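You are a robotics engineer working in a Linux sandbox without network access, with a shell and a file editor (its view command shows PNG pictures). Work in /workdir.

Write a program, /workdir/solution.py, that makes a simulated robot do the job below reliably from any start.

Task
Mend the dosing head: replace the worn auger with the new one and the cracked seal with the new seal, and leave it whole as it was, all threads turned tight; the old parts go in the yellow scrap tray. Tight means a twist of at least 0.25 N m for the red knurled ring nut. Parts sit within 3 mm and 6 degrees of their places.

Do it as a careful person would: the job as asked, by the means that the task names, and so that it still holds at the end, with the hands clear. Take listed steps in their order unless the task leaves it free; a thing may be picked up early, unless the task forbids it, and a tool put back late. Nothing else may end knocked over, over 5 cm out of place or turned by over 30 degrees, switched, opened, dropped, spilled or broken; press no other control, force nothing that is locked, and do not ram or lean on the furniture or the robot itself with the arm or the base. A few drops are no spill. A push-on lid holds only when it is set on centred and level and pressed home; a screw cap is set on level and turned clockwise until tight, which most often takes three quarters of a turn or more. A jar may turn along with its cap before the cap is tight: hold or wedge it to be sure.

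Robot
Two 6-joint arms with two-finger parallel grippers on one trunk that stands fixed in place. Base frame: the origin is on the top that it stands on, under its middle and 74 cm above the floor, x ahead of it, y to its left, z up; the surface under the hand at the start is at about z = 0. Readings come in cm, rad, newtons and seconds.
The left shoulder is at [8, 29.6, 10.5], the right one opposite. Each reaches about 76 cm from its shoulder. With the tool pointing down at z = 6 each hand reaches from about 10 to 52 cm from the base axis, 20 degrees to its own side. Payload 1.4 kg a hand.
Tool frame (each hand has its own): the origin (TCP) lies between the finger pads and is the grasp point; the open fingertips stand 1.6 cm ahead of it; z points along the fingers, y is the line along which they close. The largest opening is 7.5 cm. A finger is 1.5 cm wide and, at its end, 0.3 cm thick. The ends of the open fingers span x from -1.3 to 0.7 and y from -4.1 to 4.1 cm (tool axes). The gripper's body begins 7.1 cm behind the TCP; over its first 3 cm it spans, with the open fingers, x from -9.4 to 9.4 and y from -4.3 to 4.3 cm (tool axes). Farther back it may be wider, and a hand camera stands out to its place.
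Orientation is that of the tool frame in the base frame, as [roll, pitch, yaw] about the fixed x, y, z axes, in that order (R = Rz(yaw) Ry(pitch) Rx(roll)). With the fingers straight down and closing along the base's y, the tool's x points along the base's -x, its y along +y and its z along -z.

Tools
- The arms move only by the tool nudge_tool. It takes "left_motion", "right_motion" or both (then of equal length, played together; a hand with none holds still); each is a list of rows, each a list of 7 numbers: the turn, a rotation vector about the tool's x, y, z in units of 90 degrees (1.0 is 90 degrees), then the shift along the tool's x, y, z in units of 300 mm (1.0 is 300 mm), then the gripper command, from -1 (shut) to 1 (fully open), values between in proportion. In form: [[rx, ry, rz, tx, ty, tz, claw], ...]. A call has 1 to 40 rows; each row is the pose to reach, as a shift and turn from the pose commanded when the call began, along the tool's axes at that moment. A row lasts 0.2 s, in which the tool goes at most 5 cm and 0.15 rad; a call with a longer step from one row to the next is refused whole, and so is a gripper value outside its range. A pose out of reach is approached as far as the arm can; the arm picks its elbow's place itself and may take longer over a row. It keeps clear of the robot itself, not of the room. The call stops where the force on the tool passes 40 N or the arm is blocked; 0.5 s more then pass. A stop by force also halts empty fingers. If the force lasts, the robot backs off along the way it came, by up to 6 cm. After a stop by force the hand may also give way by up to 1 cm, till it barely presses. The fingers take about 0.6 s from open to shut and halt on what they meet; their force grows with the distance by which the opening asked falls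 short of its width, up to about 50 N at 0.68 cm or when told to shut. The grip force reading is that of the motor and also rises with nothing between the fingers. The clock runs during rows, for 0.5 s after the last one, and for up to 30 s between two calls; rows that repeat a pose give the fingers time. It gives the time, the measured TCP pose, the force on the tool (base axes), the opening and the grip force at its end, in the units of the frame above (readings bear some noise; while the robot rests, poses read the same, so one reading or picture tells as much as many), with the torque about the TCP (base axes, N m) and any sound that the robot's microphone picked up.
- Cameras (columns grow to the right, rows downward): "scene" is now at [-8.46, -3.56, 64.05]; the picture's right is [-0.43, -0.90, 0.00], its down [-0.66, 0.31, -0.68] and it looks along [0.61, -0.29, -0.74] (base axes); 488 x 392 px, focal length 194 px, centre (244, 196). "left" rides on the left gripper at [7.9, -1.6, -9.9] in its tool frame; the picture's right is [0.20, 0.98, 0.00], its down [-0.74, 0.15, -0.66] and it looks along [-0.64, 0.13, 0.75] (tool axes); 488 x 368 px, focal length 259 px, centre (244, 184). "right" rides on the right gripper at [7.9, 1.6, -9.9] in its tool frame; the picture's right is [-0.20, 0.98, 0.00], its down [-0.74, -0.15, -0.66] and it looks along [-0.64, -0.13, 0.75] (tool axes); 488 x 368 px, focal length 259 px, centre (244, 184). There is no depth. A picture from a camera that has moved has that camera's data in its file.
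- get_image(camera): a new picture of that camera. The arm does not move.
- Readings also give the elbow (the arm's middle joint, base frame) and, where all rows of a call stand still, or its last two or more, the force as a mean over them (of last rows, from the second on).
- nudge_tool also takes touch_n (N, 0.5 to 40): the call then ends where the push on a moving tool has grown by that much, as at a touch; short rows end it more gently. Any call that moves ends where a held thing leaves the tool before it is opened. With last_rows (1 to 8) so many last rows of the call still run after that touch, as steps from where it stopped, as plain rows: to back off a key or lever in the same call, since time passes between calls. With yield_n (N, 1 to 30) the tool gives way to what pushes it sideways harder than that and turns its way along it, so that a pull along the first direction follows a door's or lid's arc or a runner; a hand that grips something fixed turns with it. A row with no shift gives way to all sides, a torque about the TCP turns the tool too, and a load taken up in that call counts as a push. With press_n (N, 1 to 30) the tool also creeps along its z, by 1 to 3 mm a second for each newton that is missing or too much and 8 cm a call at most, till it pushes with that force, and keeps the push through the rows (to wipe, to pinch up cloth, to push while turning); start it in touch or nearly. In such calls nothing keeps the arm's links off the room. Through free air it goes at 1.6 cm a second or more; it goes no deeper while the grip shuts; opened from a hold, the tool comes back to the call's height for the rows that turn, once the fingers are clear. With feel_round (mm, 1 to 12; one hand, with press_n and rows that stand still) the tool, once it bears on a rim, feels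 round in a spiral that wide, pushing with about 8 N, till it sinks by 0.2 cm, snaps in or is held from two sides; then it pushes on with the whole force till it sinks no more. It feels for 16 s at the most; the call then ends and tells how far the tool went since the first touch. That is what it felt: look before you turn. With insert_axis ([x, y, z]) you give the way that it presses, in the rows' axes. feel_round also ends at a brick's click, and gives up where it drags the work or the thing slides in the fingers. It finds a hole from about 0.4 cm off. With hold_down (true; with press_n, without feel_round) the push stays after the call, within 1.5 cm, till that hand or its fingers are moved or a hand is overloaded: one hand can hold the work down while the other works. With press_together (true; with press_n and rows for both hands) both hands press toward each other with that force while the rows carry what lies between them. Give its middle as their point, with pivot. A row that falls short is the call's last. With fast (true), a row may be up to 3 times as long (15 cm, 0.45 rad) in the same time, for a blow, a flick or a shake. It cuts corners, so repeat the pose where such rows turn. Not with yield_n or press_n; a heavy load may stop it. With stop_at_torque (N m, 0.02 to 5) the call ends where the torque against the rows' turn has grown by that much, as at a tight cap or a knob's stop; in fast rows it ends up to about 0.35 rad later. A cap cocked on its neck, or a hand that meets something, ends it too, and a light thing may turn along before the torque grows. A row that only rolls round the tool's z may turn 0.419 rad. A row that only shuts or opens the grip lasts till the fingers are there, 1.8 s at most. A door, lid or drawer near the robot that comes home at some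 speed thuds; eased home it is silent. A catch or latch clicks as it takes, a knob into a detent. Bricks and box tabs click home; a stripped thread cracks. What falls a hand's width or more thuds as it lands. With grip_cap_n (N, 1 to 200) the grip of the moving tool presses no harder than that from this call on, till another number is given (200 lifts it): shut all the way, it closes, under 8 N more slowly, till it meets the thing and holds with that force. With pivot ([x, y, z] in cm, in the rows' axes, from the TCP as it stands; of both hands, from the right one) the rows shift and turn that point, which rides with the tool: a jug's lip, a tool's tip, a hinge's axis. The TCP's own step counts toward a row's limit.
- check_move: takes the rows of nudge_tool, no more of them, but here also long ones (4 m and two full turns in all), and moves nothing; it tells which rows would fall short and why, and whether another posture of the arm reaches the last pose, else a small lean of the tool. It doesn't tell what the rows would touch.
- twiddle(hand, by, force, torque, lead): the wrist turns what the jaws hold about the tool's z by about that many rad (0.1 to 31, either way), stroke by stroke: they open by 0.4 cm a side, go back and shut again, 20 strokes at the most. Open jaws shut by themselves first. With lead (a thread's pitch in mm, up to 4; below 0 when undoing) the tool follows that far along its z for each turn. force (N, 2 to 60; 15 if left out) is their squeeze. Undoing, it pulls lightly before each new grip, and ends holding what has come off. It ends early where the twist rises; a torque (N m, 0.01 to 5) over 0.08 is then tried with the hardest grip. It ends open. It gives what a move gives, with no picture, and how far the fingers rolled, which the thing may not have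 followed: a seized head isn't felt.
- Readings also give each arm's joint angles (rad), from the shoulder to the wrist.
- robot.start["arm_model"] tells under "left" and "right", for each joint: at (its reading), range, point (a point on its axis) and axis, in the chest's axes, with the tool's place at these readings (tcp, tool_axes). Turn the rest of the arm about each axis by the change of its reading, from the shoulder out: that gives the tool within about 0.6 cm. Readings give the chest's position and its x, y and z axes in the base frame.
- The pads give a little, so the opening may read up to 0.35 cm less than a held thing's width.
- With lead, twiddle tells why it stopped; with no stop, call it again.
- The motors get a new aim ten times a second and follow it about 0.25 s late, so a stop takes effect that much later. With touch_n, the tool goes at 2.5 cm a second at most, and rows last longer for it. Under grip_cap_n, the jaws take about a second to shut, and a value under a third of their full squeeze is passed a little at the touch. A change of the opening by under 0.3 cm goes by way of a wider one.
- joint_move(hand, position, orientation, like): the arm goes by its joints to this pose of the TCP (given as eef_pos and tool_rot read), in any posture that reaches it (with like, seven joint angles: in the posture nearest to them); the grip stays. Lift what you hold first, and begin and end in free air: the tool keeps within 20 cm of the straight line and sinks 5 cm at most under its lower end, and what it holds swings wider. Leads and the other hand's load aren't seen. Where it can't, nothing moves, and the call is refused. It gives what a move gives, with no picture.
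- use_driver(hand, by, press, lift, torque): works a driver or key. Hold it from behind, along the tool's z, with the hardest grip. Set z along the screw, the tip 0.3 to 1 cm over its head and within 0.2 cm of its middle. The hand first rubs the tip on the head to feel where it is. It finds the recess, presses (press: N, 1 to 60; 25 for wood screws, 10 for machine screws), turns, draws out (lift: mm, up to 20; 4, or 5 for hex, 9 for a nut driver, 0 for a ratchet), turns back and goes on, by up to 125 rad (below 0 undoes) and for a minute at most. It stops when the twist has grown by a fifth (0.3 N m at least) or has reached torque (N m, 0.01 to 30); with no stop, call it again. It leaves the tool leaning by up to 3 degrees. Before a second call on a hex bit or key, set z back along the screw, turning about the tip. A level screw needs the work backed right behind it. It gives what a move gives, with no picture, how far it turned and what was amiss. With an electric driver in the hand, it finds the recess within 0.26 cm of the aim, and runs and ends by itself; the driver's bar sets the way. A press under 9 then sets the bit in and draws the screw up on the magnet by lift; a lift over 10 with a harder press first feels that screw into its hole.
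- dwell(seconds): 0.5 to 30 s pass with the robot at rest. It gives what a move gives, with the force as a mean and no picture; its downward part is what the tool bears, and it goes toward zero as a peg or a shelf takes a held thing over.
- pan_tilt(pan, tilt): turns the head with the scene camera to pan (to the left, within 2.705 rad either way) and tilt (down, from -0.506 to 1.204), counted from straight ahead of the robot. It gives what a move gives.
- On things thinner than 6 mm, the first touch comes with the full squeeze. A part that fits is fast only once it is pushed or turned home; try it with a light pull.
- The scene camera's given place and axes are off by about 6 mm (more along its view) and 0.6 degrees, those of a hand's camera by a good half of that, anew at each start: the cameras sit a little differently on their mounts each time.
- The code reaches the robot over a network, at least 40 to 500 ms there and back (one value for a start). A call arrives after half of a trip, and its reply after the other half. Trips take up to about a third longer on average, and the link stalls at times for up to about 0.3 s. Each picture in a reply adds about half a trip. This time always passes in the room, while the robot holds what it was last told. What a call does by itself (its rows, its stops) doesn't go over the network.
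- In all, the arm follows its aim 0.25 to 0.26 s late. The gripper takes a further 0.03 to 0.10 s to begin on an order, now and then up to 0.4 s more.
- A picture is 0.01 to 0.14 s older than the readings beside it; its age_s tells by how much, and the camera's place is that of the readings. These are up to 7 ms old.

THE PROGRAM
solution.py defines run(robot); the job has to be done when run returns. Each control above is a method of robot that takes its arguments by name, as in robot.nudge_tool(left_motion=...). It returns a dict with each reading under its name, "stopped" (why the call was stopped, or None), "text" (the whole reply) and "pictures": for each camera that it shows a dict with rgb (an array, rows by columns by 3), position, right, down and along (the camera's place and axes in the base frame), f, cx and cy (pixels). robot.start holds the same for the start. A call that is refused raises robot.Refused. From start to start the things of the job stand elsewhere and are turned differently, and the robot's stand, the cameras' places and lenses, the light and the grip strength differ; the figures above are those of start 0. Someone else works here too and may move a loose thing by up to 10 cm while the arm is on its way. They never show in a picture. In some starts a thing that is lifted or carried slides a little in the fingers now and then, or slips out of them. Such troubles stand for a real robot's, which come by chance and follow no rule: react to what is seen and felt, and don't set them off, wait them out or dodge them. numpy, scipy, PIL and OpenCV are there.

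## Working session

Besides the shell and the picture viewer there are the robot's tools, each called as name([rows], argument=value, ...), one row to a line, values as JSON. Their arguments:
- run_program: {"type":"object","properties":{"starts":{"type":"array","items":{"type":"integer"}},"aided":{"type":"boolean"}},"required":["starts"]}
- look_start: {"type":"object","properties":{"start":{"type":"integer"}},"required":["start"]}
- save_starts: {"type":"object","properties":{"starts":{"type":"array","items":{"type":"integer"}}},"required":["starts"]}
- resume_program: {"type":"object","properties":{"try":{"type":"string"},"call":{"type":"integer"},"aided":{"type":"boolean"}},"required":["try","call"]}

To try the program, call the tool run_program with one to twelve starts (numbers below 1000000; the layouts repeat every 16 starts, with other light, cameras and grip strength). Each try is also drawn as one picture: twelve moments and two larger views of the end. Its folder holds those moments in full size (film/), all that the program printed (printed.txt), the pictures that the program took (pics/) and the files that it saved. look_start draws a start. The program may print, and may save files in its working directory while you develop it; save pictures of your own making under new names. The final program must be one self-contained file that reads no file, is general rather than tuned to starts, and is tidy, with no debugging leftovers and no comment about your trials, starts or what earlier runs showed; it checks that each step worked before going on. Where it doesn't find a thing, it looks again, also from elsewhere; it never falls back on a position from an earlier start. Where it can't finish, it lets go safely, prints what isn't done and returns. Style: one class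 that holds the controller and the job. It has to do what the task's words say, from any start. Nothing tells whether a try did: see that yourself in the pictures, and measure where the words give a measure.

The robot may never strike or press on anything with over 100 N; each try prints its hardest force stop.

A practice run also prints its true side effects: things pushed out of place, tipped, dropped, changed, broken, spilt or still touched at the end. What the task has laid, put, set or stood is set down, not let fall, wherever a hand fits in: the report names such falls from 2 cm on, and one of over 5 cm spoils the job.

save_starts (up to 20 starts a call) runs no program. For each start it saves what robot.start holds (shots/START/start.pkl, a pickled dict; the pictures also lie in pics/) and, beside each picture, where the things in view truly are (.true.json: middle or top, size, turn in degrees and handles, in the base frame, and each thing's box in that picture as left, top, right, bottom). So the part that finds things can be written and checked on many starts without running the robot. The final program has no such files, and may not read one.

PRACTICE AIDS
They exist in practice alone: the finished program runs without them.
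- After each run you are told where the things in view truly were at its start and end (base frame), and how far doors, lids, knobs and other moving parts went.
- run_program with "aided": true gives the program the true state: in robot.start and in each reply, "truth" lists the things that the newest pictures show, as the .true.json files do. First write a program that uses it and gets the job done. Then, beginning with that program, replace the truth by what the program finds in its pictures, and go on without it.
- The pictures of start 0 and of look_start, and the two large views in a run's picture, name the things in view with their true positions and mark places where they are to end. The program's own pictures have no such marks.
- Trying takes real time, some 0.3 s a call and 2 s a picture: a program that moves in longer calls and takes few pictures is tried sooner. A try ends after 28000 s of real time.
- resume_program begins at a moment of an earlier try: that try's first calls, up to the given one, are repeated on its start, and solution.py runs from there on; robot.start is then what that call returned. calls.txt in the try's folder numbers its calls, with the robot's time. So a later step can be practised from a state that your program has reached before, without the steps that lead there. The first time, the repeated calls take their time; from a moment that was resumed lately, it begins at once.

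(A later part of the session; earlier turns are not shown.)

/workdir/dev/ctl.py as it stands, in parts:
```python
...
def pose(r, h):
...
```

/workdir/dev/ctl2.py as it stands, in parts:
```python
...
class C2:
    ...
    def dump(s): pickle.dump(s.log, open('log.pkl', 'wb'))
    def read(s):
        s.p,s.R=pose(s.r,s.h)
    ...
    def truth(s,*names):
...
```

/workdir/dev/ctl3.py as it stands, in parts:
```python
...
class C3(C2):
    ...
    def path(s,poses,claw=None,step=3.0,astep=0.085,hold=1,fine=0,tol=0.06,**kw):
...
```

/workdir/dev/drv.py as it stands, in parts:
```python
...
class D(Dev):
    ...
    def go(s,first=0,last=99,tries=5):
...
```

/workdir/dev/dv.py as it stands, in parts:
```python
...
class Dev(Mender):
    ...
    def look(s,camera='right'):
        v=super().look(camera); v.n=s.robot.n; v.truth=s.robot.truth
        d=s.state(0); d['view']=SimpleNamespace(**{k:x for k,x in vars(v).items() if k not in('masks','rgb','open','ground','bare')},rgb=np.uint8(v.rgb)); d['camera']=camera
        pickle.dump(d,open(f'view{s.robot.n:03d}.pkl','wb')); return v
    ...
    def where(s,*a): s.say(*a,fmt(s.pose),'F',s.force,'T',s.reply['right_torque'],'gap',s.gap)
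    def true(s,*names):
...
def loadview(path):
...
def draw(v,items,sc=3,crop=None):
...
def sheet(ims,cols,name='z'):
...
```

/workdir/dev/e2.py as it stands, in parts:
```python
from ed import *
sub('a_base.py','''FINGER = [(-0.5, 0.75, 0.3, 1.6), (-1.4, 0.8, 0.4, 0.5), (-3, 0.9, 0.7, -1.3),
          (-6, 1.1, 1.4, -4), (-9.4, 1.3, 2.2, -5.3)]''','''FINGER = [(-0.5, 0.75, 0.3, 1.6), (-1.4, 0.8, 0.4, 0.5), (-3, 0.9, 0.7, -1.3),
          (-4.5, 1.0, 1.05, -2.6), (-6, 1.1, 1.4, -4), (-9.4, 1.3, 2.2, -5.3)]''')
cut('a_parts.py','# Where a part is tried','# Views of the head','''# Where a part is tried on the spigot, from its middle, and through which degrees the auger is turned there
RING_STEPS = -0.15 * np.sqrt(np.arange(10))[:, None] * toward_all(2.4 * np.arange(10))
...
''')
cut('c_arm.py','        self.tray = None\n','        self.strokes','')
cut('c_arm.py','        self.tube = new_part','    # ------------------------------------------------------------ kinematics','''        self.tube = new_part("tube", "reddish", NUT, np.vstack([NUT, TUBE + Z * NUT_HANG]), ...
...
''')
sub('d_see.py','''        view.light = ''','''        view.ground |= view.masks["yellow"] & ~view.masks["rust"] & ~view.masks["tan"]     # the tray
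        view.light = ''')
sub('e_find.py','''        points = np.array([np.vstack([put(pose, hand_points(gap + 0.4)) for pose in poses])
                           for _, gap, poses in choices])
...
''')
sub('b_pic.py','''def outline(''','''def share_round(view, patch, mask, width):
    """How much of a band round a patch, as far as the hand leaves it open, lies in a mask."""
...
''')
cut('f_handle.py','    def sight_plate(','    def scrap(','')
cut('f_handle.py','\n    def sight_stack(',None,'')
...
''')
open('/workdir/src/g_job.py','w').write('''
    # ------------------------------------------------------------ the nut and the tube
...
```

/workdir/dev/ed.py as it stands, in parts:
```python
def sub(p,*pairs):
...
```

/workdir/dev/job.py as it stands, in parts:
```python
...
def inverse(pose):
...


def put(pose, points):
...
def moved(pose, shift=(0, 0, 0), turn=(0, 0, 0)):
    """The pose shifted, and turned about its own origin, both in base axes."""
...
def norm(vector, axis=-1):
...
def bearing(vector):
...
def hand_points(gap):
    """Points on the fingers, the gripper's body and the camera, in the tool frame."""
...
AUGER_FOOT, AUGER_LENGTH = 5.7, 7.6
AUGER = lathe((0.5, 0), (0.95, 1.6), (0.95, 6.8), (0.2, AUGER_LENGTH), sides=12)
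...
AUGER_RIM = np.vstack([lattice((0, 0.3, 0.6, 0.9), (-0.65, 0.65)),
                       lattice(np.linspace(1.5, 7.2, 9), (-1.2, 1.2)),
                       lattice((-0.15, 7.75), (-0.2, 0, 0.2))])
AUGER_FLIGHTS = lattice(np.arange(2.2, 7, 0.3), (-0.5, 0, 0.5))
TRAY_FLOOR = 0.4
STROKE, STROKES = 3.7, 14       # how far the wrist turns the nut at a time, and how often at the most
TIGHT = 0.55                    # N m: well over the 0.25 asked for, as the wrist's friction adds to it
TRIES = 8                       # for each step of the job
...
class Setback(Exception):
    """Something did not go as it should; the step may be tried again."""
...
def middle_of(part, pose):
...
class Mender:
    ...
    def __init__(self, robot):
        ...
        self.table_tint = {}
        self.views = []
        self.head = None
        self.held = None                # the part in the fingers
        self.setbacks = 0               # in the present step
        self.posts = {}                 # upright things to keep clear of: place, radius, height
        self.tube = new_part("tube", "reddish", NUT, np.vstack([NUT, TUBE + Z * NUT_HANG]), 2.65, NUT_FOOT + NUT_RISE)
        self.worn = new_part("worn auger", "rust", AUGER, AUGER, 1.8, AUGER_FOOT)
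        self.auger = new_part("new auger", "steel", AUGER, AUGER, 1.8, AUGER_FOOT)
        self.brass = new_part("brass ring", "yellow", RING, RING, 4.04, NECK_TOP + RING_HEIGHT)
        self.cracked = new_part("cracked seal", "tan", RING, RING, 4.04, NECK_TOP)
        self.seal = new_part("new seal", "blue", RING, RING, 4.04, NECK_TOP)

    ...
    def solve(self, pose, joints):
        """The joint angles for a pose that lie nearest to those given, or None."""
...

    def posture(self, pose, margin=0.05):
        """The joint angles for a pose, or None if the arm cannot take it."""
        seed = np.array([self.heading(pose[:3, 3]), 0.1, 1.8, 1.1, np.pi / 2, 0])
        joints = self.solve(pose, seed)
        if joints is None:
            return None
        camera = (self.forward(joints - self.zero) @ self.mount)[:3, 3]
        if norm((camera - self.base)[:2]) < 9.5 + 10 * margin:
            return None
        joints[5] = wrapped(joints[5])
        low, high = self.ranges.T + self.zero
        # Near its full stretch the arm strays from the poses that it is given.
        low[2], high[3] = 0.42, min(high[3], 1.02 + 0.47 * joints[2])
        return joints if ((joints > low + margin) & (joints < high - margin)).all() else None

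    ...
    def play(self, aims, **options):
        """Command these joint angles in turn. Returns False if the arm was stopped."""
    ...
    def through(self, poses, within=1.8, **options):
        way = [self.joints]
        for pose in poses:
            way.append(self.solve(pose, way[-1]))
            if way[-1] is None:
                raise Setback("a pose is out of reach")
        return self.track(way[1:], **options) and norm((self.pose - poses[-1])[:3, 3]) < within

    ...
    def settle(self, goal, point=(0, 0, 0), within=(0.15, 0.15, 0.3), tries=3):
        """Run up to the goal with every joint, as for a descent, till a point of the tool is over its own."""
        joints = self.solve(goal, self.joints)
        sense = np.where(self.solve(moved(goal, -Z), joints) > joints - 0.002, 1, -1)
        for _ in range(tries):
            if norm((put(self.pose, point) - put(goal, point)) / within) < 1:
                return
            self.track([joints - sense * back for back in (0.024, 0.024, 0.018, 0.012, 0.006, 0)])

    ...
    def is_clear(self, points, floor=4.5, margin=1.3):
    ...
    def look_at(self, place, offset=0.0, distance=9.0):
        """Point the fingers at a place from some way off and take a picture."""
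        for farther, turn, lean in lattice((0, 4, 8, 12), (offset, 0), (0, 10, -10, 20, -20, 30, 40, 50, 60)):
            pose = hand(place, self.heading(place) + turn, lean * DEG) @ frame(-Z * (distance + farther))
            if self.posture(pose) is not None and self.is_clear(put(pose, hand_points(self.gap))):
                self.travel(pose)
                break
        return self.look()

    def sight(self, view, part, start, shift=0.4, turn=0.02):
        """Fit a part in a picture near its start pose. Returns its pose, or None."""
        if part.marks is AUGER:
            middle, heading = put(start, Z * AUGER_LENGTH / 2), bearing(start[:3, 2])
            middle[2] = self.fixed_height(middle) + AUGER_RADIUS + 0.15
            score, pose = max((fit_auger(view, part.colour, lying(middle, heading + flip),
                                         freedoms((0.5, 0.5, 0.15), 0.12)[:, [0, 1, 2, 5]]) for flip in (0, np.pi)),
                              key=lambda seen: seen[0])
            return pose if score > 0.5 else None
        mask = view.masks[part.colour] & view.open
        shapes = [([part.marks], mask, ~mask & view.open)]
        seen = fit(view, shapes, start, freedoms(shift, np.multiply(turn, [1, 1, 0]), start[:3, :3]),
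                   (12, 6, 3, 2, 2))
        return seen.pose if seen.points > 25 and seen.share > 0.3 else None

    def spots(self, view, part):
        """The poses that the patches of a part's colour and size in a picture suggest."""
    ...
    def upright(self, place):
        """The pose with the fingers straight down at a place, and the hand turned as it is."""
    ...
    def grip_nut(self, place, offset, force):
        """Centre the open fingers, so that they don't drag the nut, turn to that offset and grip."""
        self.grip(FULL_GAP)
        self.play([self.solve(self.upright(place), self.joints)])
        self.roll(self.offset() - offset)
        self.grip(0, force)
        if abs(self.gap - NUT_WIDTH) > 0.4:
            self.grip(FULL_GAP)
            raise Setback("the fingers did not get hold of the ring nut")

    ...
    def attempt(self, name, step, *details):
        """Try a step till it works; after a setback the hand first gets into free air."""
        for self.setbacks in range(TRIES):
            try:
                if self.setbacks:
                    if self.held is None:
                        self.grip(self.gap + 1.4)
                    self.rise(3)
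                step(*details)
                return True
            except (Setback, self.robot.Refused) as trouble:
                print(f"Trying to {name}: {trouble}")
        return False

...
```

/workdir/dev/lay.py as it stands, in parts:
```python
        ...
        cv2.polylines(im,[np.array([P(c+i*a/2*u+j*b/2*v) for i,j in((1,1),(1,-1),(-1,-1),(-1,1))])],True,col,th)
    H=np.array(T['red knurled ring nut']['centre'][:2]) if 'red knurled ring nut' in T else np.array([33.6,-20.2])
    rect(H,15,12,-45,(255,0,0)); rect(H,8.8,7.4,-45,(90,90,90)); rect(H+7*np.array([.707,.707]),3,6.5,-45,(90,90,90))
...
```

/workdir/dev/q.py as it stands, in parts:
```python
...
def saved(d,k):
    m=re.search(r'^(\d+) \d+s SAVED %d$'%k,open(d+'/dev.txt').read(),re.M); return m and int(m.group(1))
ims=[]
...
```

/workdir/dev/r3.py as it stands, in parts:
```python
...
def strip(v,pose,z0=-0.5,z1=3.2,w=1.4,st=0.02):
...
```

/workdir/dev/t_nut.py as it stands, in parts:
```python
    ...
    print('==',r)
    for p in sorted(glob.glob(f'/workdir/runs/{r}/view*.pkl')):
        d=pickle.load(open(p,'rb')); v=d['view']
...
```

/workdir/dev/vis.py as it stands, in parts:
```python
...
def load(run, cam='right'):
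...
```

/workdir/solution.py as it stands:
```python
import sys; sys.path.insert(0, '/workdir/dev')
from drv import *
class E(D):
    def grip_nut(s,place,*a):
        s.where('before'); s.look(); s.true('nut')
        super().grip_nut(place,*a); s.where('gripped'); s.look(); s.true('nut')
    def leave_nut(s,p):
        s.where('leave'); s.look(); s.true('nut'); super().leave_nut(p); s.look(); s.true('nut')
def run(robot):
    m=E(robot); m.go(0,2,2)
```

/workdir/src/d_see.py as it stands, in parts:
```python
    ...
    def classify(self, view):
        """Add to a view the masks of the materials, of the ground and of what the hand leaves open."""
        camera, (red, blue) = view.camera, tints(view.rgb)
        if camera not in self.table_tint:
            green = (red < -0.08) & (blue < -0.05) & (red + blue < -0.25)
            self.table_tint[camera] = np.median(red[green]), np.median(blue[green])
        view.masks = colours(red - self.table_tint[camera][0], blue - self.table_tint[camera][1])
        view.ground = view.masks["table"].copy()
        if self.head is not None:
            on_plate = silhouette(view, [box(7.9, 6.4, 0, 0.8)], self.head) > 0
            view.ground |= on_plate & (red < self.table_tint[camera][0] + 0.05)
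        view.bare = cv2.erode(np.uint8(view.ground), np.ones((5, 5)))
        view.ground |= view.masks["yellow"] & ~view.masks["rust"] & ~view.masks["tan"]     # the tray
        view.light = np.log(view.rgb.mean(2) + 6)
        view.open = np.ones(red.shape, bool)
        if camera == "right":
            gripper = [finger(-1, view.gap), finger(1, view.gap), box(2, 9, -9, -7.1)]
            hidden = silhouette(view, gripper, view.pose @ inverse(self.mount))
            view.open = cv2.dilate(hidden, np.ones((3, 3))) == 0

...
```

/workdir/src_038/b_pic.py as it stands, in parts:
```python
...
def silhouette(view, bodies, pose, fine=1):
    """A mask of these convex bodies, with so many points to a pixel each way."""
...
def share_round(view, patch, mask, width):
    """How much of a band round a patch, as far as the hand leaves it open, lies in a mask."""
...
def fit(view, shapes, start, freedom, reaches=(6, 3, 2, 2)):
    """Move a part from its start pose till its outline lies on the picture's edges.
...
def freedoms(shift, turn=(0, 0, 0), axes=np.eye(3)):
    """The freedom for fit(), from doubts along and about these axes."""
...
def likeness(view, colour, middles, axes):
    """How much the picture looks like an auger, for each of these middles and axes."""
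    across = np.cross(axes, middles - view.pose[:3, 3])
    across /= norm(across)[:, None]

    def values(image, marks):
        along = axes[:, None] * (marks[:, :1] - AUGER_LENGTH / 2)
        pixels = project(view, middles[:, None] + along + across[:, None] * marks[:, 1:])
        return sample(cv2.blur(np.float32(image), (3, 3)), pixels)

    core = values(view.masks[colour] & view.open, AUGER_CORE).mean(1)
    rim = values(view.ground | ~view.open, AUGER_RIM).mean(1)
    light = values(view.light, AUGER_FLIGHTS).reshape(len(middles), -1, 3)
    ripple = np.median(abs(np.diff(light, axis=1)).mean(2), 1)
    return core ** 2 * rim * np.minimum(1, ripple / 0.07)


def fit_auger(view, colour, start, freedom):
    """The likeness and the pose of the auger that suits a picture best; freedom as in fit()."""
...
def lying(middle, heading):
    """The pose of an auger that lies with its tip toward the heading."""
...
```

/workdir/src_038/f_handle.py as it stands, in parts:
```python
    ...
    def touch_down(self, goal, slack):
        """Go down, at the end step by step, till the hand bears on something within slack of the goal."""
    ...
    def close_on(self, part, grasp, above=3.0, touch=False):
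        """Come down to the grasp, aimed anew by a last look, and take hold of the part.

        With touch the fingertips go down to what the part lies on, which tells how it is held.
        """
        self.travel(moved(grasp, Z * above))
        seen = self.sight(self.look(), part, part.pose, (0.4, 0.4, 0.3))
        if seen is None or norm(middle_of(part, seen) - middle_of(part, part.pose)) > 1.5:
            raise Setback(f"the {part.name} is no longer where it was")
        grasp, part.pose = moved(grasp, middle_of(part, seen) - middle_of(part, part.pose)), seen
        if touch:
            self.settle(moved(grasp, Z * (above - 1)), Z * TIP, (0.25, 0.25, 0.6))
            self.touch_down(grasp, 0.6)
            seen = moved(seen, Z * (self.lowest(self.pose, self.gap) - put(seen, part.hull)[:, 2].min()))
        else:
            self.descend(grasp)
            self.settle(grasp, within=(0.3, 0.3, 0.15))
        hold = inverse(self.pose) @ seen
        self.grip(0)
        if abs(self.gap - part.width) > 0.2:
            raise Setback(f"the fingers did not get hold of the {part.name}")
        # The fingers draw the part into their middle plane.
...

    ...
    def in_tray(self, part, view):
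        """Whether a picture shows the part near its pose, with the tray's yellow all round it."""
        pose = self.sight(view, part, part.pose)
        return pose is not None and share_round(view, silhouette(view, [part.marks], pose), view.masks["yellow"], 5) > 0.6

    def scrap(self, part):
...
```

View /workdir/pics/z.png

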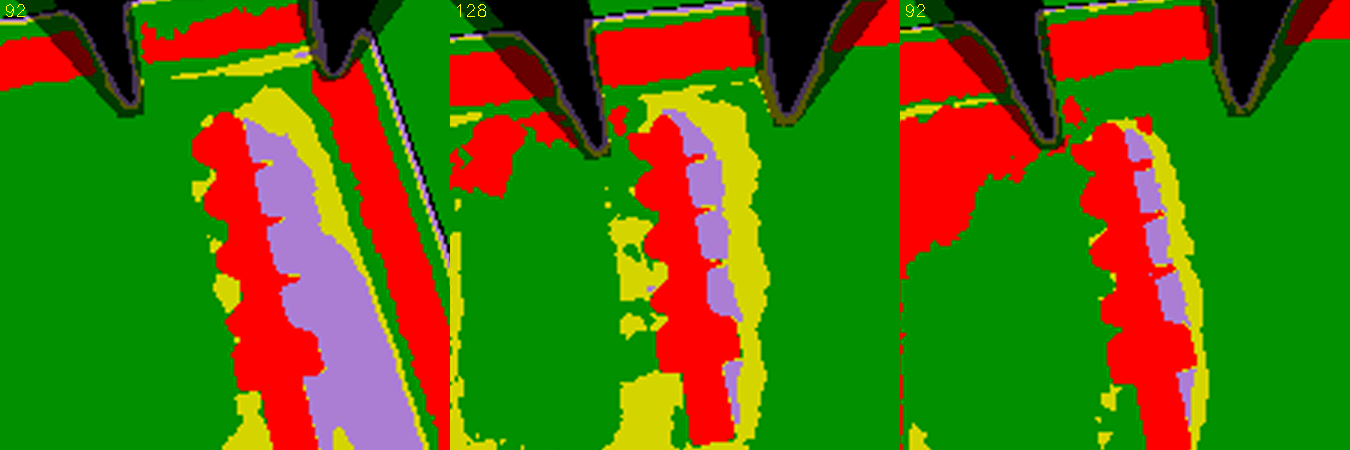

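```bash
cd /workdir/dev; python - <<'E'
from ed import *
sub('b_pic.py','''    rim = values(view.ground | ~view.open, AUGER_RIM).mean(1)
''','''    rim = values(view.ground | ~view.open | view.tray & (colour == "rust"), AUGER_RIM).mean(1)
''')
sub('d_see.py','''        view.ground |= view.masks["yellow"] & ~view.masks["rust"] & ~view.masks["tan"]     # the tray
''','''        view.tray = (view.masks["yellow"] | view.masks["tan"]) & ~view.masks["rust"]       # tan where shaded
        view.ground |= view.tray & ~view.masks["tan"]
''')
sub('f_handle.py','''        return pose is not None and share_round(view, silhouette(view, [part.marks], pose), view.masks["yellow"], 5) > 0.6
''','''        floor = view.tray | view.masks["yellow"]
        return pose is not None and share_round(view, silhouette(view, [part.marks], pose), floor, 5) > 0.6
''','self.touch_down(grasp, 0.6)','self.touch_down(grasp, 1.0)')
E
sed -i "s/if k not in('masks','rgb','open','ground','bare')/if k not in('masks','rgb','open','ground','bare','tray','light')/" dv.py; cd ..; sh dev/build.sh; cd dev; cat > t_tray.py <<'E'
from dv import *
import re
for r in sorted(glob.glob('/workdir/runs/03[3-7]_*')):
    for l in open(r+'/dev.txt'):
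        if 'in_tray' in l:
            n=int(l.split()[0]); m,v=loadview(f'{r}/view{n:03d}.pkl'); part=m.worn if 'worn' in l else m.cracked
            if part is m.worn:
                part.marks=AUGER
                middle, heading = put(part.pose, Z * AUGER_LENGTH / 2), bearing(part.pose[:3, 2]); middle[2]=1.1
                s=max(fit_auger(v, part.colour, lying(middle, heading + flip), freedoms((0.5, 0.5, 0.15), 0.12)[:, [0, 1, 2, 5]])[0] for flip in (0,np.pi))
            else:
                mask = v.masks[part.colour] & v.open; seen=fit(v,[([part.marks], mask, ~mask & v.open)],part.pose,freedoms(0.4,[.02,.02,0],part.pose[:3,:3]),(12,6,3,2,2)); s=(seen.points,round(seen.share,2))
            print(r[-11:],l.strip(),m.in_tray(part,v),s)
E
python t_tray.py
```

```text
037_start26 92 189s in_tray worn auger -> True True 0.9079861
037_start26 127 254s in_tray cracked seal -> True True (61, 0.63)
037_start45 128 215s in_tray worn auger -> False True 0.92083037
037_start45 132 221s in_tray worn auger -> True True 0.9090623
037_start45 167 271s in_tray cracked seal -> True True (64, 0.65)
037_start48 92 167s in_tray worn auger -> False True 0.93800527
037_start48 96 173s in_tray worn auger -> True True 0.9468452
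037_start48 132 233s in_tray cracked seal -> True True (60, 0.59)
```

```bash
cd /workdir/dev; ls ../shots | tr '\n' ' '; python - <<'E'
import json,glob,cv2,numpy as np
ims=[]
for s in range(16):
    f=glob.glob(f'/workdir/shots/{s}/**/*scene*.true.json',recursive=True)[0]
    t=json.load(open(f)); t=t if isinstance(t,list) else t.get('things',t)
    for x in t:
        if 'leaf' in x['name']: print(s,{k:v for k,v in x.items() if k not in('name',)})
    if s in (0,1,5,9,10,13): ims.append(cv2.imread(f.replace('.true.json','.png'))[:260,60:460])
cv2.imwrite('/workdir/pics/z.png',np.vstack([np.hstack(ims[:3]),np.hstack(ims[3:])]))
E
```

```text
0 1 10 11 12 13 14 15 2 3 4 5 6 7 8 9 1 {'centre': [59.4, -4.1, 13.3], 'size': [42.0, 19.3, 26.5], 'yaw': -41.0, 'tilt': 0, 'foot_top_z': [0.0, 26.5], 'box': [103, 66, 220, 204]}
2 {'centre': [58.4, -8.5, 13.3], 'size': [42.0, 19.3, 26.5], 'yaw': -29.0, 'tilt': 0, 'foot_top_z': [0.0, 26.5], 'box': [117, 31, 223, 193]}
3 {'centre': [56.2, 0.2, 13.3], 'size': [42.0, 19.3, 26.5], 'yaw': -50.0, 'tilt': 0, 'foot_top_z': [0.0, 26.5], 'box': [40, 19, 204, 188]}
4 {'centre': [57.3, -6.4, 13.3], 'size': [42.0, 19.3, 26.5], 'yaw': -33.0, 'tilt': 0, 'foot_top_z': [0.0, 26.5], 'box': [48, 14, 181, 189]}
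5 {'centre': [56.3, -3.2, 13.3], 'size': [42.0, 19.3, 26.5], 'yaw': -53.0, 'tilt': 0, 'foot_top_z': [0.0, 26.5], 'box': [113, 49, 261, 204]}
6 {'centre': [54.6, -7.1, 13.3], 'size': [42.0, 19.3, 26.5], 'yaw': -35.0, 'tilt': 0, 'foot_top_z': [0.0, 26.5], 'box': [161, 52, 269, 204]}
7 {'centre': [54.9, -2.8, 13.3], 'size': [42.0, 19.3, 26.5], 'yaw': -44.0, 'tilt': 0, 'foot_top_z': [0.0, 26.5], 'box': [135, 59, 258, 202]}
8 {'centre': [54.9, -5.4, 13.3], 'size': [42.0, 19.3, 26.5], 'yaw': -45.0, 'tilt': 0, 'foot_top_z': [0.0, 26.5], 'box': [150, 73, 255, 198]}
9 {'centre': [61.1, -5.1, 13.3], 'size': [42.0, 19.3, 26.5], 'yaw': -49.0, 'tilt': 0, 'foot_top_z': [0.0, 26.5], 'box': [117, 93, 233, 215]}
10 {'centre': [59.5, -3.2, 13.3], 'size': [42.0, 19.3, 26.5], 'yaw': -37.0, 'tilt': 0, 'foot_top_z': [0.0, 26.5], 'box': [71, 8, 207, 177]}
11 {'centre': [61.6, -4.6, 13.3], 'size': [42.0, 19.3, 26.5], 'yaw': -40.0, 'tilt': 0, 'foot_top_z': [0.0, 26.5], 'box': [127, 16, 256, 178]}
12 {'centre': [60.9, -6.5, 13.3], 'size': [42.0, 19.3, 26.5], 'yaw': -49.0, 'tilt': 0, 'foot_top_z': [0.0, 26.5], 'box': [179, 76, 278, 190]}
13 {'centre': [55.1, -5.7, 13.3], 'size': [42.0, 19.3, 26.5], 'yaw': -30.0, 'tilt': 0, 'foot_top_z': [0.0, 26.5], 'box': [172, 5, 267, 160]}
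14 {'centre': [52.6, -0.8, 13.3], 'size': [42.0, 19.3, 26.5], 'yaw': -40.0, 'tilt': 0, 'foot_top_z': [0.0, 26.5], 'box': [144, 105, 251, 230]}
15 {'centre': [59.9, -8.7, 13.3], 'size': [42.0, 19.3, 26.5], 'yaw': -50.0, 'tilt': 0, 'foot_top_z': [0.0, 26.5], 'box': [170, 68, 285, 199]}
```

View /workdir/pics/z.png

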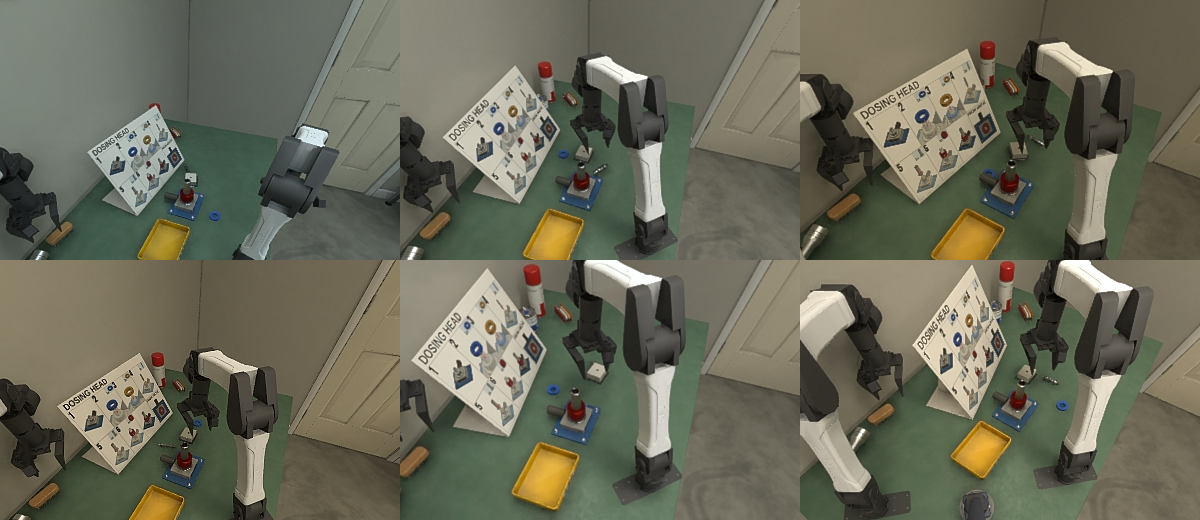

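```bash
cd /workdir/dev; cat > t_false.py <<'E'
from dv import *
import json
seen=set()
for r in sorted(glob.glob('/workdir/runs/03[0-9]_*'))[::-1]:
    s=int(r.split('start')[1])
    files=sorted(glob.glob(r+'/view*.pkl'))
    if s in seen or len(files)<20: continue
    seen.add(s); truth={}
    out=[]
    st=pickle.load(open(r+'/state_1.pkl','rb')) if os.path.exists(r+'/state_1.pkl') else None
    for f in files:
        m,v=loadview(f)
        if v.n<16 : continue
        if not hasattr(m,'auger'): break
        truth.update(v.truth); m.auger.marks=m.worn.marks=AUGER
        for part,key in ((m.auger,'new auger'),(m.seal,'new seal'),(m.brass,'brass backing ring'),(m.tube,'red knurled ring nut')):
            try: ps=m.spots(v,part)
            except Exception as e: print('ERR',f,e); continue
            for p in ps:
                c=middle_of(part,p); t=v.truth.get(key)
                if t is None or norm((c-t['centre'])[:2])>3 and t['centre'][2]<2:
                    out.append((v.n,v.camera[0],key[-5:],tuple(np.round(put(inverse(m.head),c)[:2]).astype(int).tolist())))
    print(r[-11:],len(files),out,flush=True)
E
timeout 570 python t_false.py
```

```text
039_start45 31 [(19, 'r', ' ring', (-15, 6)), (21, 'r', ' ring', (-14, 4)), (27, 'r', 'auger', (0, -32)), (27, 'r', ' ring', (-15, -4)), (31, 'r', 'auger', (-25, -10)), (36, 'r', 'auger', (14, 19)), (52, 'r', ' ring', (-15, 6)), (54, 'r', ' ring', (-14, 4)), (60, 'r', 'auger', (0, -32)), (60, 'r', ' ring', (-15, -4)), (70, 'r', 'auger', (0, -32)), (70, 'r', ' ring', (-14, -4)), (73, 'r', 'auger', (-21, 4)), (80, 'r', 'auger', (0, -32)), (80, 'r', ' ring', (-15, -4)), (90, 'r', ' ring', (-15, -4)), (100, 'r', ' ring', (-14, -4)), (103, 'r', 'auger', (-25, -10)), (110, 'r', 'auger', (0, -32)), (110, 'r', ' ring',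 (-14, -4)), (114, 'r', 'auger', (-21, 6)), (120, 'r', 'auger', (15, 8))]
039_start44 25 [(19, 'r', ' ring', (-15, 6)), (21, 'r', ' ring', (-14, 4)), (27, 'r', ' ring', (-14, -4)), (37, 'r', ' ring', (-14, -4)), (57, 'r', ' ring', (-14, -4)), (86, 'r', 'auger', (15, 7))]
039_start41 27 [(19, 'r', ' ring', (-15, 6)), (21, 'r', 'auger', (18, 15)), (21, 'r', ' ring', (-14, 5)), (27, 'r', 'auger', (-13, -5)), (87, 'r', 'auger', (13, 6)), (96, 'r', 'auger', (15, 8))]
037_start48 58 [(99, 'r', 'auger', (13, 5)), (101, 'r', 'auger', (12, 5)), (117, 'r', 'auger', (13, 5)), (126, 'r', ' ring', (-22, 9)), (135, 'r', 'auger', (18, 2)), (137, 'r', 'auger', (22, -9)), (137, 'r', ' ring', (-14, -4)), (147, 'r', 'auger', (22, -8)), (147, 'r', ' ring', (-14, -3)), (164, 'r', 'auger', (20, -13)), (173, 'r', 'auger', (20, -16)), (186, 'r', 'auger', (-2, 4)), (294, 'r', 'auger', (27, 12)), (361, 'r', 'auger', (22, 12))]
037_start26 57 [(19, 'r', ' ring', (-15, 5)), (92, 'r', 'auger', (-6, 21)), (114, 'r', ' ring', (-14, 5)), (118, 'r', ' ring', (-15, 5)), (121, 'r', ' ring', (-17, 9)), (141, 'r', 'auger', (29, 25)), (143, 'r', ' ring', (-15, 6)), (147, 'r', ' ring', (-14, 5)), (152, 'r', ' ring', (-14, 5)), (157, 'r', ' ring', (-14, 5)), (164, 'r', ' ring', (-14, 5)), (171, 'r', 'auger', (-1, 5)), (171, 'r', ' ring', (-14, 6)), (185, 'r', 'auger', (30, -22)), (192, 'r', 'auger', (15, 22)), (212, 'r', 'auger', (28, 24)), (267, 'r', 'auger', (24, -2)), (283, 'r', 'auger', (17, 21)), (285, 'r', ' ring', (-15, 5)), (346, 'r', 'auger', (16, 22))]
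036_start49 76 [(19, 'r', ' ring', (-15, 5)), (117, 'r', ' ring', (-14, 5)), (121, 'r', ' ring', (-15, 5)), (147, 'r', ' ring', (-15, 6)), (150, 'r', ' ring', (-14, 6)), (158, 'r', ' ring', (-15, 6)), (159, 'r', ' ring', (-15, 6)), (164, 'r', 'auger', (33, -24)), (174, 'r', 'auger', (32, -25)), (193, 'r', 'auger', (-8, -3))]
036_start42 79 [(19, 'r', 'auger', (23, 23)), (19, 'r', ' ring', (-15, 6)), (97, 'r', 'auger', (20, 22)), (102, 'r', 'auger', (18, 22)), (109, 'r', 'auger', (27, -10)), (112, 'r', ' ring', (-16, 6)), (114, 'r', 'auger', (17, 22)), (114, 'r', ' ring', (-15, 5)), (119, 'r', 'auger', (16, 22)), (119, 'r', ' ring', (-15, 5)), (122, 'r', ' ring', (-17, 9)), (128, 'r', 'auger', (-13, 21)), (143, 'r', 'auger', (28, 25)), (145, 'r', ' ring', (-15, 7)), (147, 'r', ' ring', (-14, 6)), (152, 'r', ' ring', (-14, 6)), (160, 'r', ' ring', (-14, 6)), (161, 'r', ' ring', (-14, 6)), (166, 'r', 'auger', (30, -20)), (175, 'r', 'auger', (29, -22)), (182, 'r', 'auger', (16, 22)), (195, 'r', 'auger', (29, 25))]
036_start40 60 [(97, 'r', 'auger', (23, 6)), (99, 'r', 'auger', (20, 4)), (104, 'r', 'auger', (21, 4)), (112, 'r', 'auger', (19, 11)), (117, 'r', 'auger', (20, 4)), (117, 'r', ' ring', (-15, 5)), (121, 'r', 'auger', (22, 5)), (121, 'r', ' ring', (-15, 5)), (124, 'r', ' ring', (-17, 9)), (135, 'r', 'auger', (24, 3)), (144, 'r', 'auger', (25, 1)), (146, 'r', 'auger', (22, 6)), (151, 'r', 'auger', (22, 5)), (151, 'r', ' ring', (-15, 5)), (159, 'r', 'auger', (19, 3)), (159, 'r', ' ring', (-15, 5)), (160, 'r', 'auger', (19, 3)), (160, 'r', ' ring', (-15, 5)), (165, 'r', 'auger', (20, 16)), (174, 'r', 'auger', (20, 10)), (176, 'r', 'auger', (23, 6)), (181, 'r', 'auger', (22, 5)), (189, 'r', 'auger', (19, 3)), (190, 'r', 'auger', (19, 3))]
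033_start39 88 [(79, 'r', 'auger', (-6, 18)), (95, 'r', 'auger', (18, 11)), (100, 'r', 'auger', (19, 3)), (100, 'r', ' ring', (-15, 6)), (105, 'r', 'auger', (19, 3)), (105, 'r', ' ring', (-15, 5)), (108, 'r', ' ring', (-17, 9)), (123, 'r', ' ring', (-15, 6)), (128, 'r', 'auger', (20, 4)), (128, 'r', ' ring', (-15, 5)), (133, 'r', 'auger', (15, 18)), (133, 'r', ' ring', (-15, 4)), (134, 'r', 'auger', (15, 18)), (134, 'r', ' ring', (-15, 4)), (147, 'r', 'auger', (20, 4)), (152, 'r', 'auger', (20, 4)), (157, 'r', 'auger', (19, 3)), (158, 'r', 'auger', (19, 3))]
033_start37 79 [(19, 'r', ' ring', (-15, 6)), (78, 'r', 'auger', (-6, 21)), (95, 'r', ' ring', (-16, 6)), (97, 'r', ' ring', (-14, 5)), (102, 'r', ' ring', (-15, 5)), (112, 'r', 'auger', (15, 4)), (114, 'r', 'auger', (15, 4)), (120, 'r', ' ring', (-15, 6)), (122, 'r', ' ring', (-14, 5)), (127, 'r', ' ring', (-14, 5)), (133, 'r', ' ring', (-15, 5)), (138, 'r', ' ring', (-14, 5)), (143, 'r', ' ring', (-14, 5)), (148, 'r', ' ring', (-14, 5)), (154, 'r', ' ring', (-14, 5)), (159, 'r', ' ring', (-15, 5)), (165, 'r', ' ring', (-14, 5)), (170, 'r', ' ring', (-14, 5)), (174, 'r', ' ring', (-16, 6)), (176, 'r', ' ring', (-15, 6)), (179, 'r', ' ring', (-14, 5)), (184, 'r', ' ring', (-14, 4)), (185, 'r', ' ring', (-15, 4)), (190, 'r', 'auger', (28, 11)), (194, 'r', 'auger', (27, 7))]
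```

```bash
cd /workdir/dev; cat > t_false.py <<'E'
from dv import *
import job
seen=set(); rows=[]
last=[None]
orig=job.fit_auger
def fa(*a):
    r=orig(*a); last[0]=max(last[0] or 0,r[0]); return r
job.fit_auger=fa
for r in sorted(glob.glob('/workdir/runs/03[0-7]_*'))[::-1]:
    s=int(r.split('start')[1])
    files=sorted(glob.glob(r+'/view*.pkl'))
    if s in seen or len(files)<40: continue
    seen.add(s)
    for f in files:
        m,v=loadview(f)
        if v.n<16 or v.camera!='right': continue
        if not hasattr(m,'auger'): break
        if m.held is not None and 'new auger' in m.held.name: continue
        m.auger.marks=m.worn.marks=AUGER; last[0]=None
        for p in m.spots(v,m.auger):
            c=middle_of(m.auger,p); t=v.truth.get('new auger')
            ok=t is not None and norm((c-t['centre'])[:2])<2
            rows.append((s,v.n,ok,float(last[0]),float(norm(c-v.pose[:3,3])),f,p))
pickle.dump(rows,open('/workdir/pics/false.pkl','wb'))
for ok in (True,False):
    for lo,hi in ((0,24),(24,32),(32,42),(42,99)):
        print(ok,lo,hi,np.sort([r[3] for r in rows if r[2]==ok and lo<=r[4]<hi]))
E
timeout 575 python t_false.py
```

```text
True 0 24 [0.61 0.64 0.65 0.65 0.67 0.7  0.71 0.72 0.75 0.76 0.8  0.8  0.81 0.84 0.86 0.86 0.86 0.87 0.89 0.9  0.9  0.9  0.9  0.91 0.91 0.91 0.91 0.92 0.92 0.92 0.92 0.93 0.93 0.93 0.94 0.94 0.95 0.95 0.95 0.95 0.95 0.96 0.96 0.96 0.96 0.96 0.96 0.96 0.96
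 0.97 0.97 0.97 0.97 0.97 0.97 0.97 0.97 0.98 0.98 0.99 0.99]
True 24 32 [0.51 0.56 0.6  0.68 0.72 0.77 0.8  0.81 0.81 0.82 0.82 0.82 0.83 0.83 0.83 0.83 0.83 0.83 0.83 0.84 0.84 0.84 0.84 0.84 0.84 0.84 0.85 0.85 0.85 0.86 0.86 0.86 0.86 0.86 0.86 0.87 0.87 0.88 0.88 0.88 0.88 0.88 0.88 0.88 0.88 0.88 0.88 0.88 0.88
 0.89 0.89 0.89 0.89 0.89 0.89 0.89 0.89 0.89 0.89 0.89 0.89 0.89 0.89 0.9  0.9  0.9  0.9  0.9  0.9  0.91 0.92 0.92 0.92 0.92 0.93 0.94 0.94 0.94 0.95 0.95 0.95 0.95 0.95 0.96 0.97 0.97]
True 32 42 [0.52 0.55 0.58 0.61 0.64 0.66 0.66 0.66 0.67 0.68 0.7  0.72 0.74 0.74 0.75 0.83 0.84 0.84 0.85 0.86 0.86 0.86 0.87 0.87 0.88 0.88 0.88 0.89 0.89 0.89 0.89 0.89 0.89 0.9  0.9  0.9  0.91 0.91 0.91 0.91 0.91 0.91 0.92 0.92 0.92 0.92 0.93 0.93 0.93
 0.93 0.93 0.93 0.93 0.94 0.95]
True 42 99 [0.66 0.85]
False 0 24 [0.5  0.5  0.51 0.51 0.52 0.88 0.93]
False 24 32 [0.5  0.5  0.5  0.51 0.51 0.52 0.52 0.52 0.52 0.52 0.53 0.53 0.53 0.53 0.53 0.53 0.53 0.54 0.54 0.54 0.54 0.55 0.57 0.57 0.57 0.59 0.62 0.62 0.62 0.63 0.63 0.63 0.65 0.65 0.66 0.66 0.76 0.88 0.89]
False 32 42 [0.5  0.51 0.51 0.51 0.51 0.51 0.51 0.51 0.51 0.52 0.52 0.52 0.52 0.52 0.52 0.52 0.52 0.52 0.53 0.53 0.53 0.53 0.53 0.53 0.53 0.53 0.53 0.53 0.53 0.54 0.54 0.54 0.54 0.55 0.55 0.55 0.55 0.55 0.55 0.55 0.56 0.56 0.56 0.56 0.56 0.56 0.56 0.56 0.56
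 0.56 0.56 0.57 0.57 0.57 0.57 0.58 0.59 0.59 0.59 0.59 0.59 0.6  0.6  0.6  0.6  0.61 0.61 0.62 0.62 0.62 0.62 0.62 0.63 0.64 0.65 0.66 0.67 0.67 0.67 0.67 0.68 0.69 0.69 0.73]
False 42 99 [0.5  0.5  0.5  0.51 0.52 0.52 0.54 0.54 0.54 0.55 0.55 0.55 0.55 0.57 0.58 0.64 0.66]
```

```bash
cd /workdir/dev; cat > t_f2.py <<'E'
from dv import *
rows=pickle.load(open('/workdir/pics/false.pkl','rb'))
sel=[r for r in rows if not r[2] and (r[3]>0.7 or r[4]<24)]+[r for r in rows if r[2] and r[3]<0.73 and r[4]<24]
ims=[]
for s,n,ok,sc,d,f,p in sel[:18]:
    m,v=loadview(f); im=draw(v,[([AUGER],p,(0,255,255))],1.5,(put(p,Z*3.8),70)); cv2.putText(im,f'{s} {ok} {sc:.2f} {d:.0f}',(4,200),0,0.5,(0,255,255),1); ims.append(im)
sheet(ims,6)
E
python t_f2.py
```

```text
(no output)
```

View /workdir/pics/z.png

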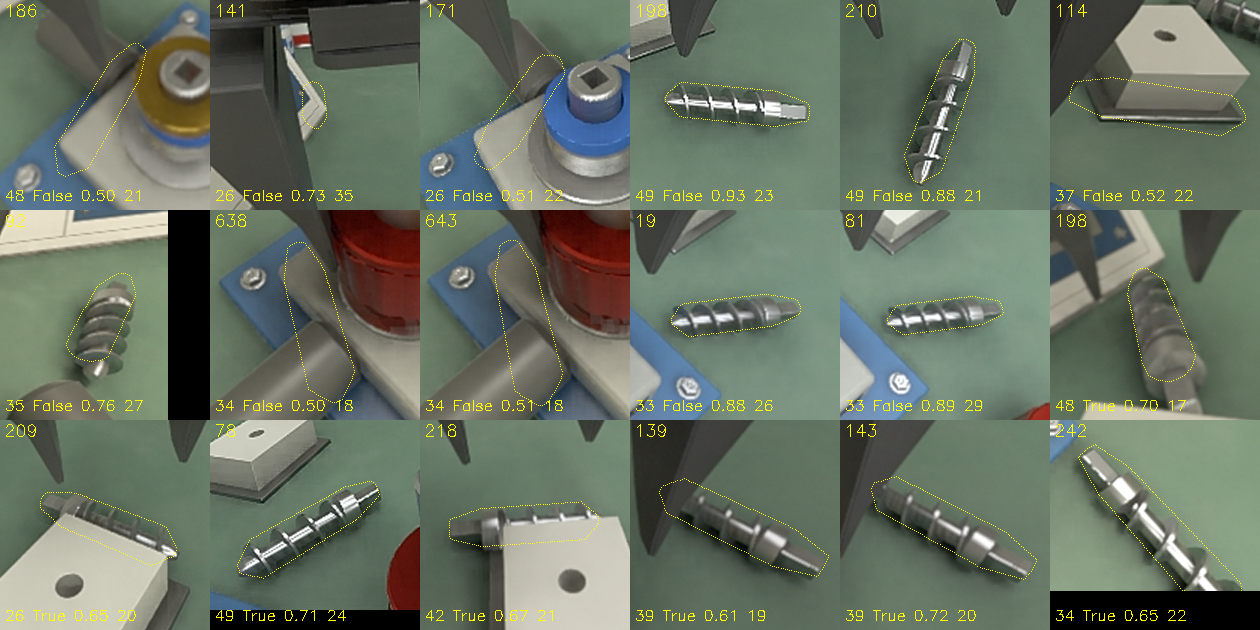

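```bash
cd /workdir/dev; python - <<'E'
from ed import *
sub('e_find.py','return pose if score > 0.5 else None','return pose if score > 0.56 else None',
'''            if self.posture(pose) is not None and self.is_clear(put(pose, hand_points(self.gap))):
''','''            points = put(pose, hand_points(self.gap))
            _, behind, height = put(inverse(self.head), points).T
            if (behind < LEAFLET + height / 2).all() and self.is_clear(points) and self.posture(pose) is not None:
''')
sub('a_base.py','''TRAY_FLOOR = 0.4
''','''TRAY_FLOOR = 0.4
LEAFLET = 11.0                  # the leaflet may stand this near on the motor's side of the head, leaning away
''') if 'TRAY_FLOOR = 0.4' in open('../src/a_base.py').read() else sub('a_parts.py','''TRAY_FLOOR = 0.4
''','''TRAY_FLOOR = 0.4
LEAFLET = 11.0                  # the leaflet may stand this near on the motor's side of the head, leaning away
''')
sub('c_arm.py','''    def posture(self, pose, margin=0.05):
''','''    def near(self, pose, joints):
        joints = self.solve(pose, joints)
        if joints is None:
            raise Setback("a pose is out of reach")
        return joints

    def posture(self, pose, margin=0.05):
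''','''            way.append(self.solve(pose, way[-1]))
            if way[-1] is None:
                raise Setback("a pose is out of reach")
''','''            way.append(self.near(pose, way[-1]))
''','''        joints = self.solve(goal, self.joints)
        sense = np.where(self.solve(moved(goal, -Z), joints)''','''        joints = self.near(goal, self.joints)
        sense = np.where(self.near(moved(goal, -Z), joints)''')
sub('g_job.py','self.play([self.solve(self.upright(place), self.joints)])','self.play([self.near(self.upright(place), self.joints)])',
'''        """Try a step till it works; after a setback the hand first gets into free air."""
''','''        """Try a step till it works; after a setback the hand first gets into free air.

        A picture that holds nothing to fit ends in a ValueError or an IndexError.
        """
''','except (Setback, self.robot.Refused) as trouble','except (Setback, self.robot.Refused, ValueError, IndexError) as trouble')
E
cd ..; sh dev/build.sh; cp dev/job.py solution.py; awk 'length>120' solution.py; wc -l solution.py
```

```text
1451 solution.py
```

run_program(starts=[50,60])

```text
start 50: the program ran to its end; ended at 716 s after 349 calls; force stops 0; side effects: none; picture: runs/040_start50/film.png
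truly, at the start (base frame, cm): new seal middle [34.7, -40.7, 0.4], turned 63.0 degrees; dosing tube middle [33.6, -20.2, 10.4], turned -45.0 degrees; new auger middle [30.3, -31.7, 1.0], turned -52.0 degrees; red knurled ring nut middle [33.6, -20.2, 6.1], turned -45.0 degrees; yellow scrap tray top [18.7, -4.6, 0.4], turned -45.0 degrees; nail brush middle [38.9, 29.0, 1.7], turned -53.0 degrees; auger holder middle [49.5, -28.3, 1.3], turned -45.0 degrees; torch middle [26.2, 38.9, 2.2], turned -31.0 degrees; leaflet middle [58.4, -8.5, 13.3], turned -29.0 degrees; yellow scrap tray middle [18.7, -4.6, 1.8], turned -45.0 degrees
truly, at the end (base frame, cm): dosing tube middle [33.6, -20.2, 10.4], turned -55.0 degrees; red knurled ring nut middle [33.6, -20.2, 6.1], turned 120.0 degrees; worn auger middle [17.7, -2.2, 1.4], turned -41.0 degrees; cracked seal middle [21.3, -6.0, 0.8], turned -17.0 degrees; yellow scrap tray top [18.7, -4.6, 0.4], turned -45.0 degrees; nail brush middle [38.9, 29.0, 1.7], turned -53.0 degrees; torch middle [26.2, 38.9, 2.2], turned -31.0 degrees; auger holder middle [49.5, -28.3, 1.3], turned -45.0 degrees; yellow scrap tray middle [18.7, -4.6, 1.8], turned -45.0 degrees; leaflet middle [58.4, -8.5, 13.3], turned -29.0 degrees
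The dosing head is mended.

start 60: the program ran to its end; ended at 659 s after 356 calls; force stops 0; side effects: none; picture: runs/040_start60/film.png
truly, at the start (base frame, cm): new seal middle [48.1, -41.9, 0.4], turned 60.0 degrees; dosing tube middle [33.6, -20.2, 10.4], turned -45.0 degrees; new auger middle [31.5, -26.0, 1.8], turned -145.0 degrees; red knurled ring nut middle [33.6, -20.2, 6.1], turned -45.0 degrees; yellow scrap tray top [18.7, -4.6, 0.4], turned -45.0 degrees; nail brush middle [38.9, 29.0, 1.7], turned -53.0 degrees; auger holder middle [49.5, -28.3, 1.3], turned -45.0 degrees; torch middle [26.2, 38.9, 2.2], turned -31.0 degrees; leaflet middle [60.9, -6.5, 13.3], turned -49.0 degrees; yellow scrap tray middle [18.7, -4.6, 1.8], turned -45.0 degrees
truly, at the end (base frame, cm): dosing tube middle [33.6, -20.2, 10.4], turned -55.0 degrees; red knurled ring nut middle [33.6, -20.2, 6.1], turned -2.0 degrees; worn auger middle [15.6, -1.1, 1.3], turned -44.0 degrees; cracked seal middle [20.3, -5.7, 0.8], turned -18.0 degrees; yellow scrap tray top [18.7, -4.6, 0.4], turned -45.0 degrees; nail brush middle [38.9, 29.0, 1.7], turned -53.0 degrees; torch middle [26.2, 38.9, 2.2], turned -31.0 degrees; auger holder middle [49.5, -28.3, 1.3], turned -45.0 degrees; yellow scrap tray middle [18.7, -4.6, 1.8], turned -45.0 degrees; leaflet middle [60.9, -6.5, 13.3], turned -49.0 degrees
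Trying to fit the new auger: the hand met something on its way down (the hand fell short)
The dosing head is mended.
```

```bash
cd /workdir; cp solution.py dev/good_040.py; cat > dev/driver.py <<'E'
import sys; sys.path.insert(0, '/workdir/dev')
from drv import *
def run(robot):
    m=D(robot); m.PEEK=False; m.go(tries=8)
E
cp dev/driver.py solution.py
```

```text
(no output)
```

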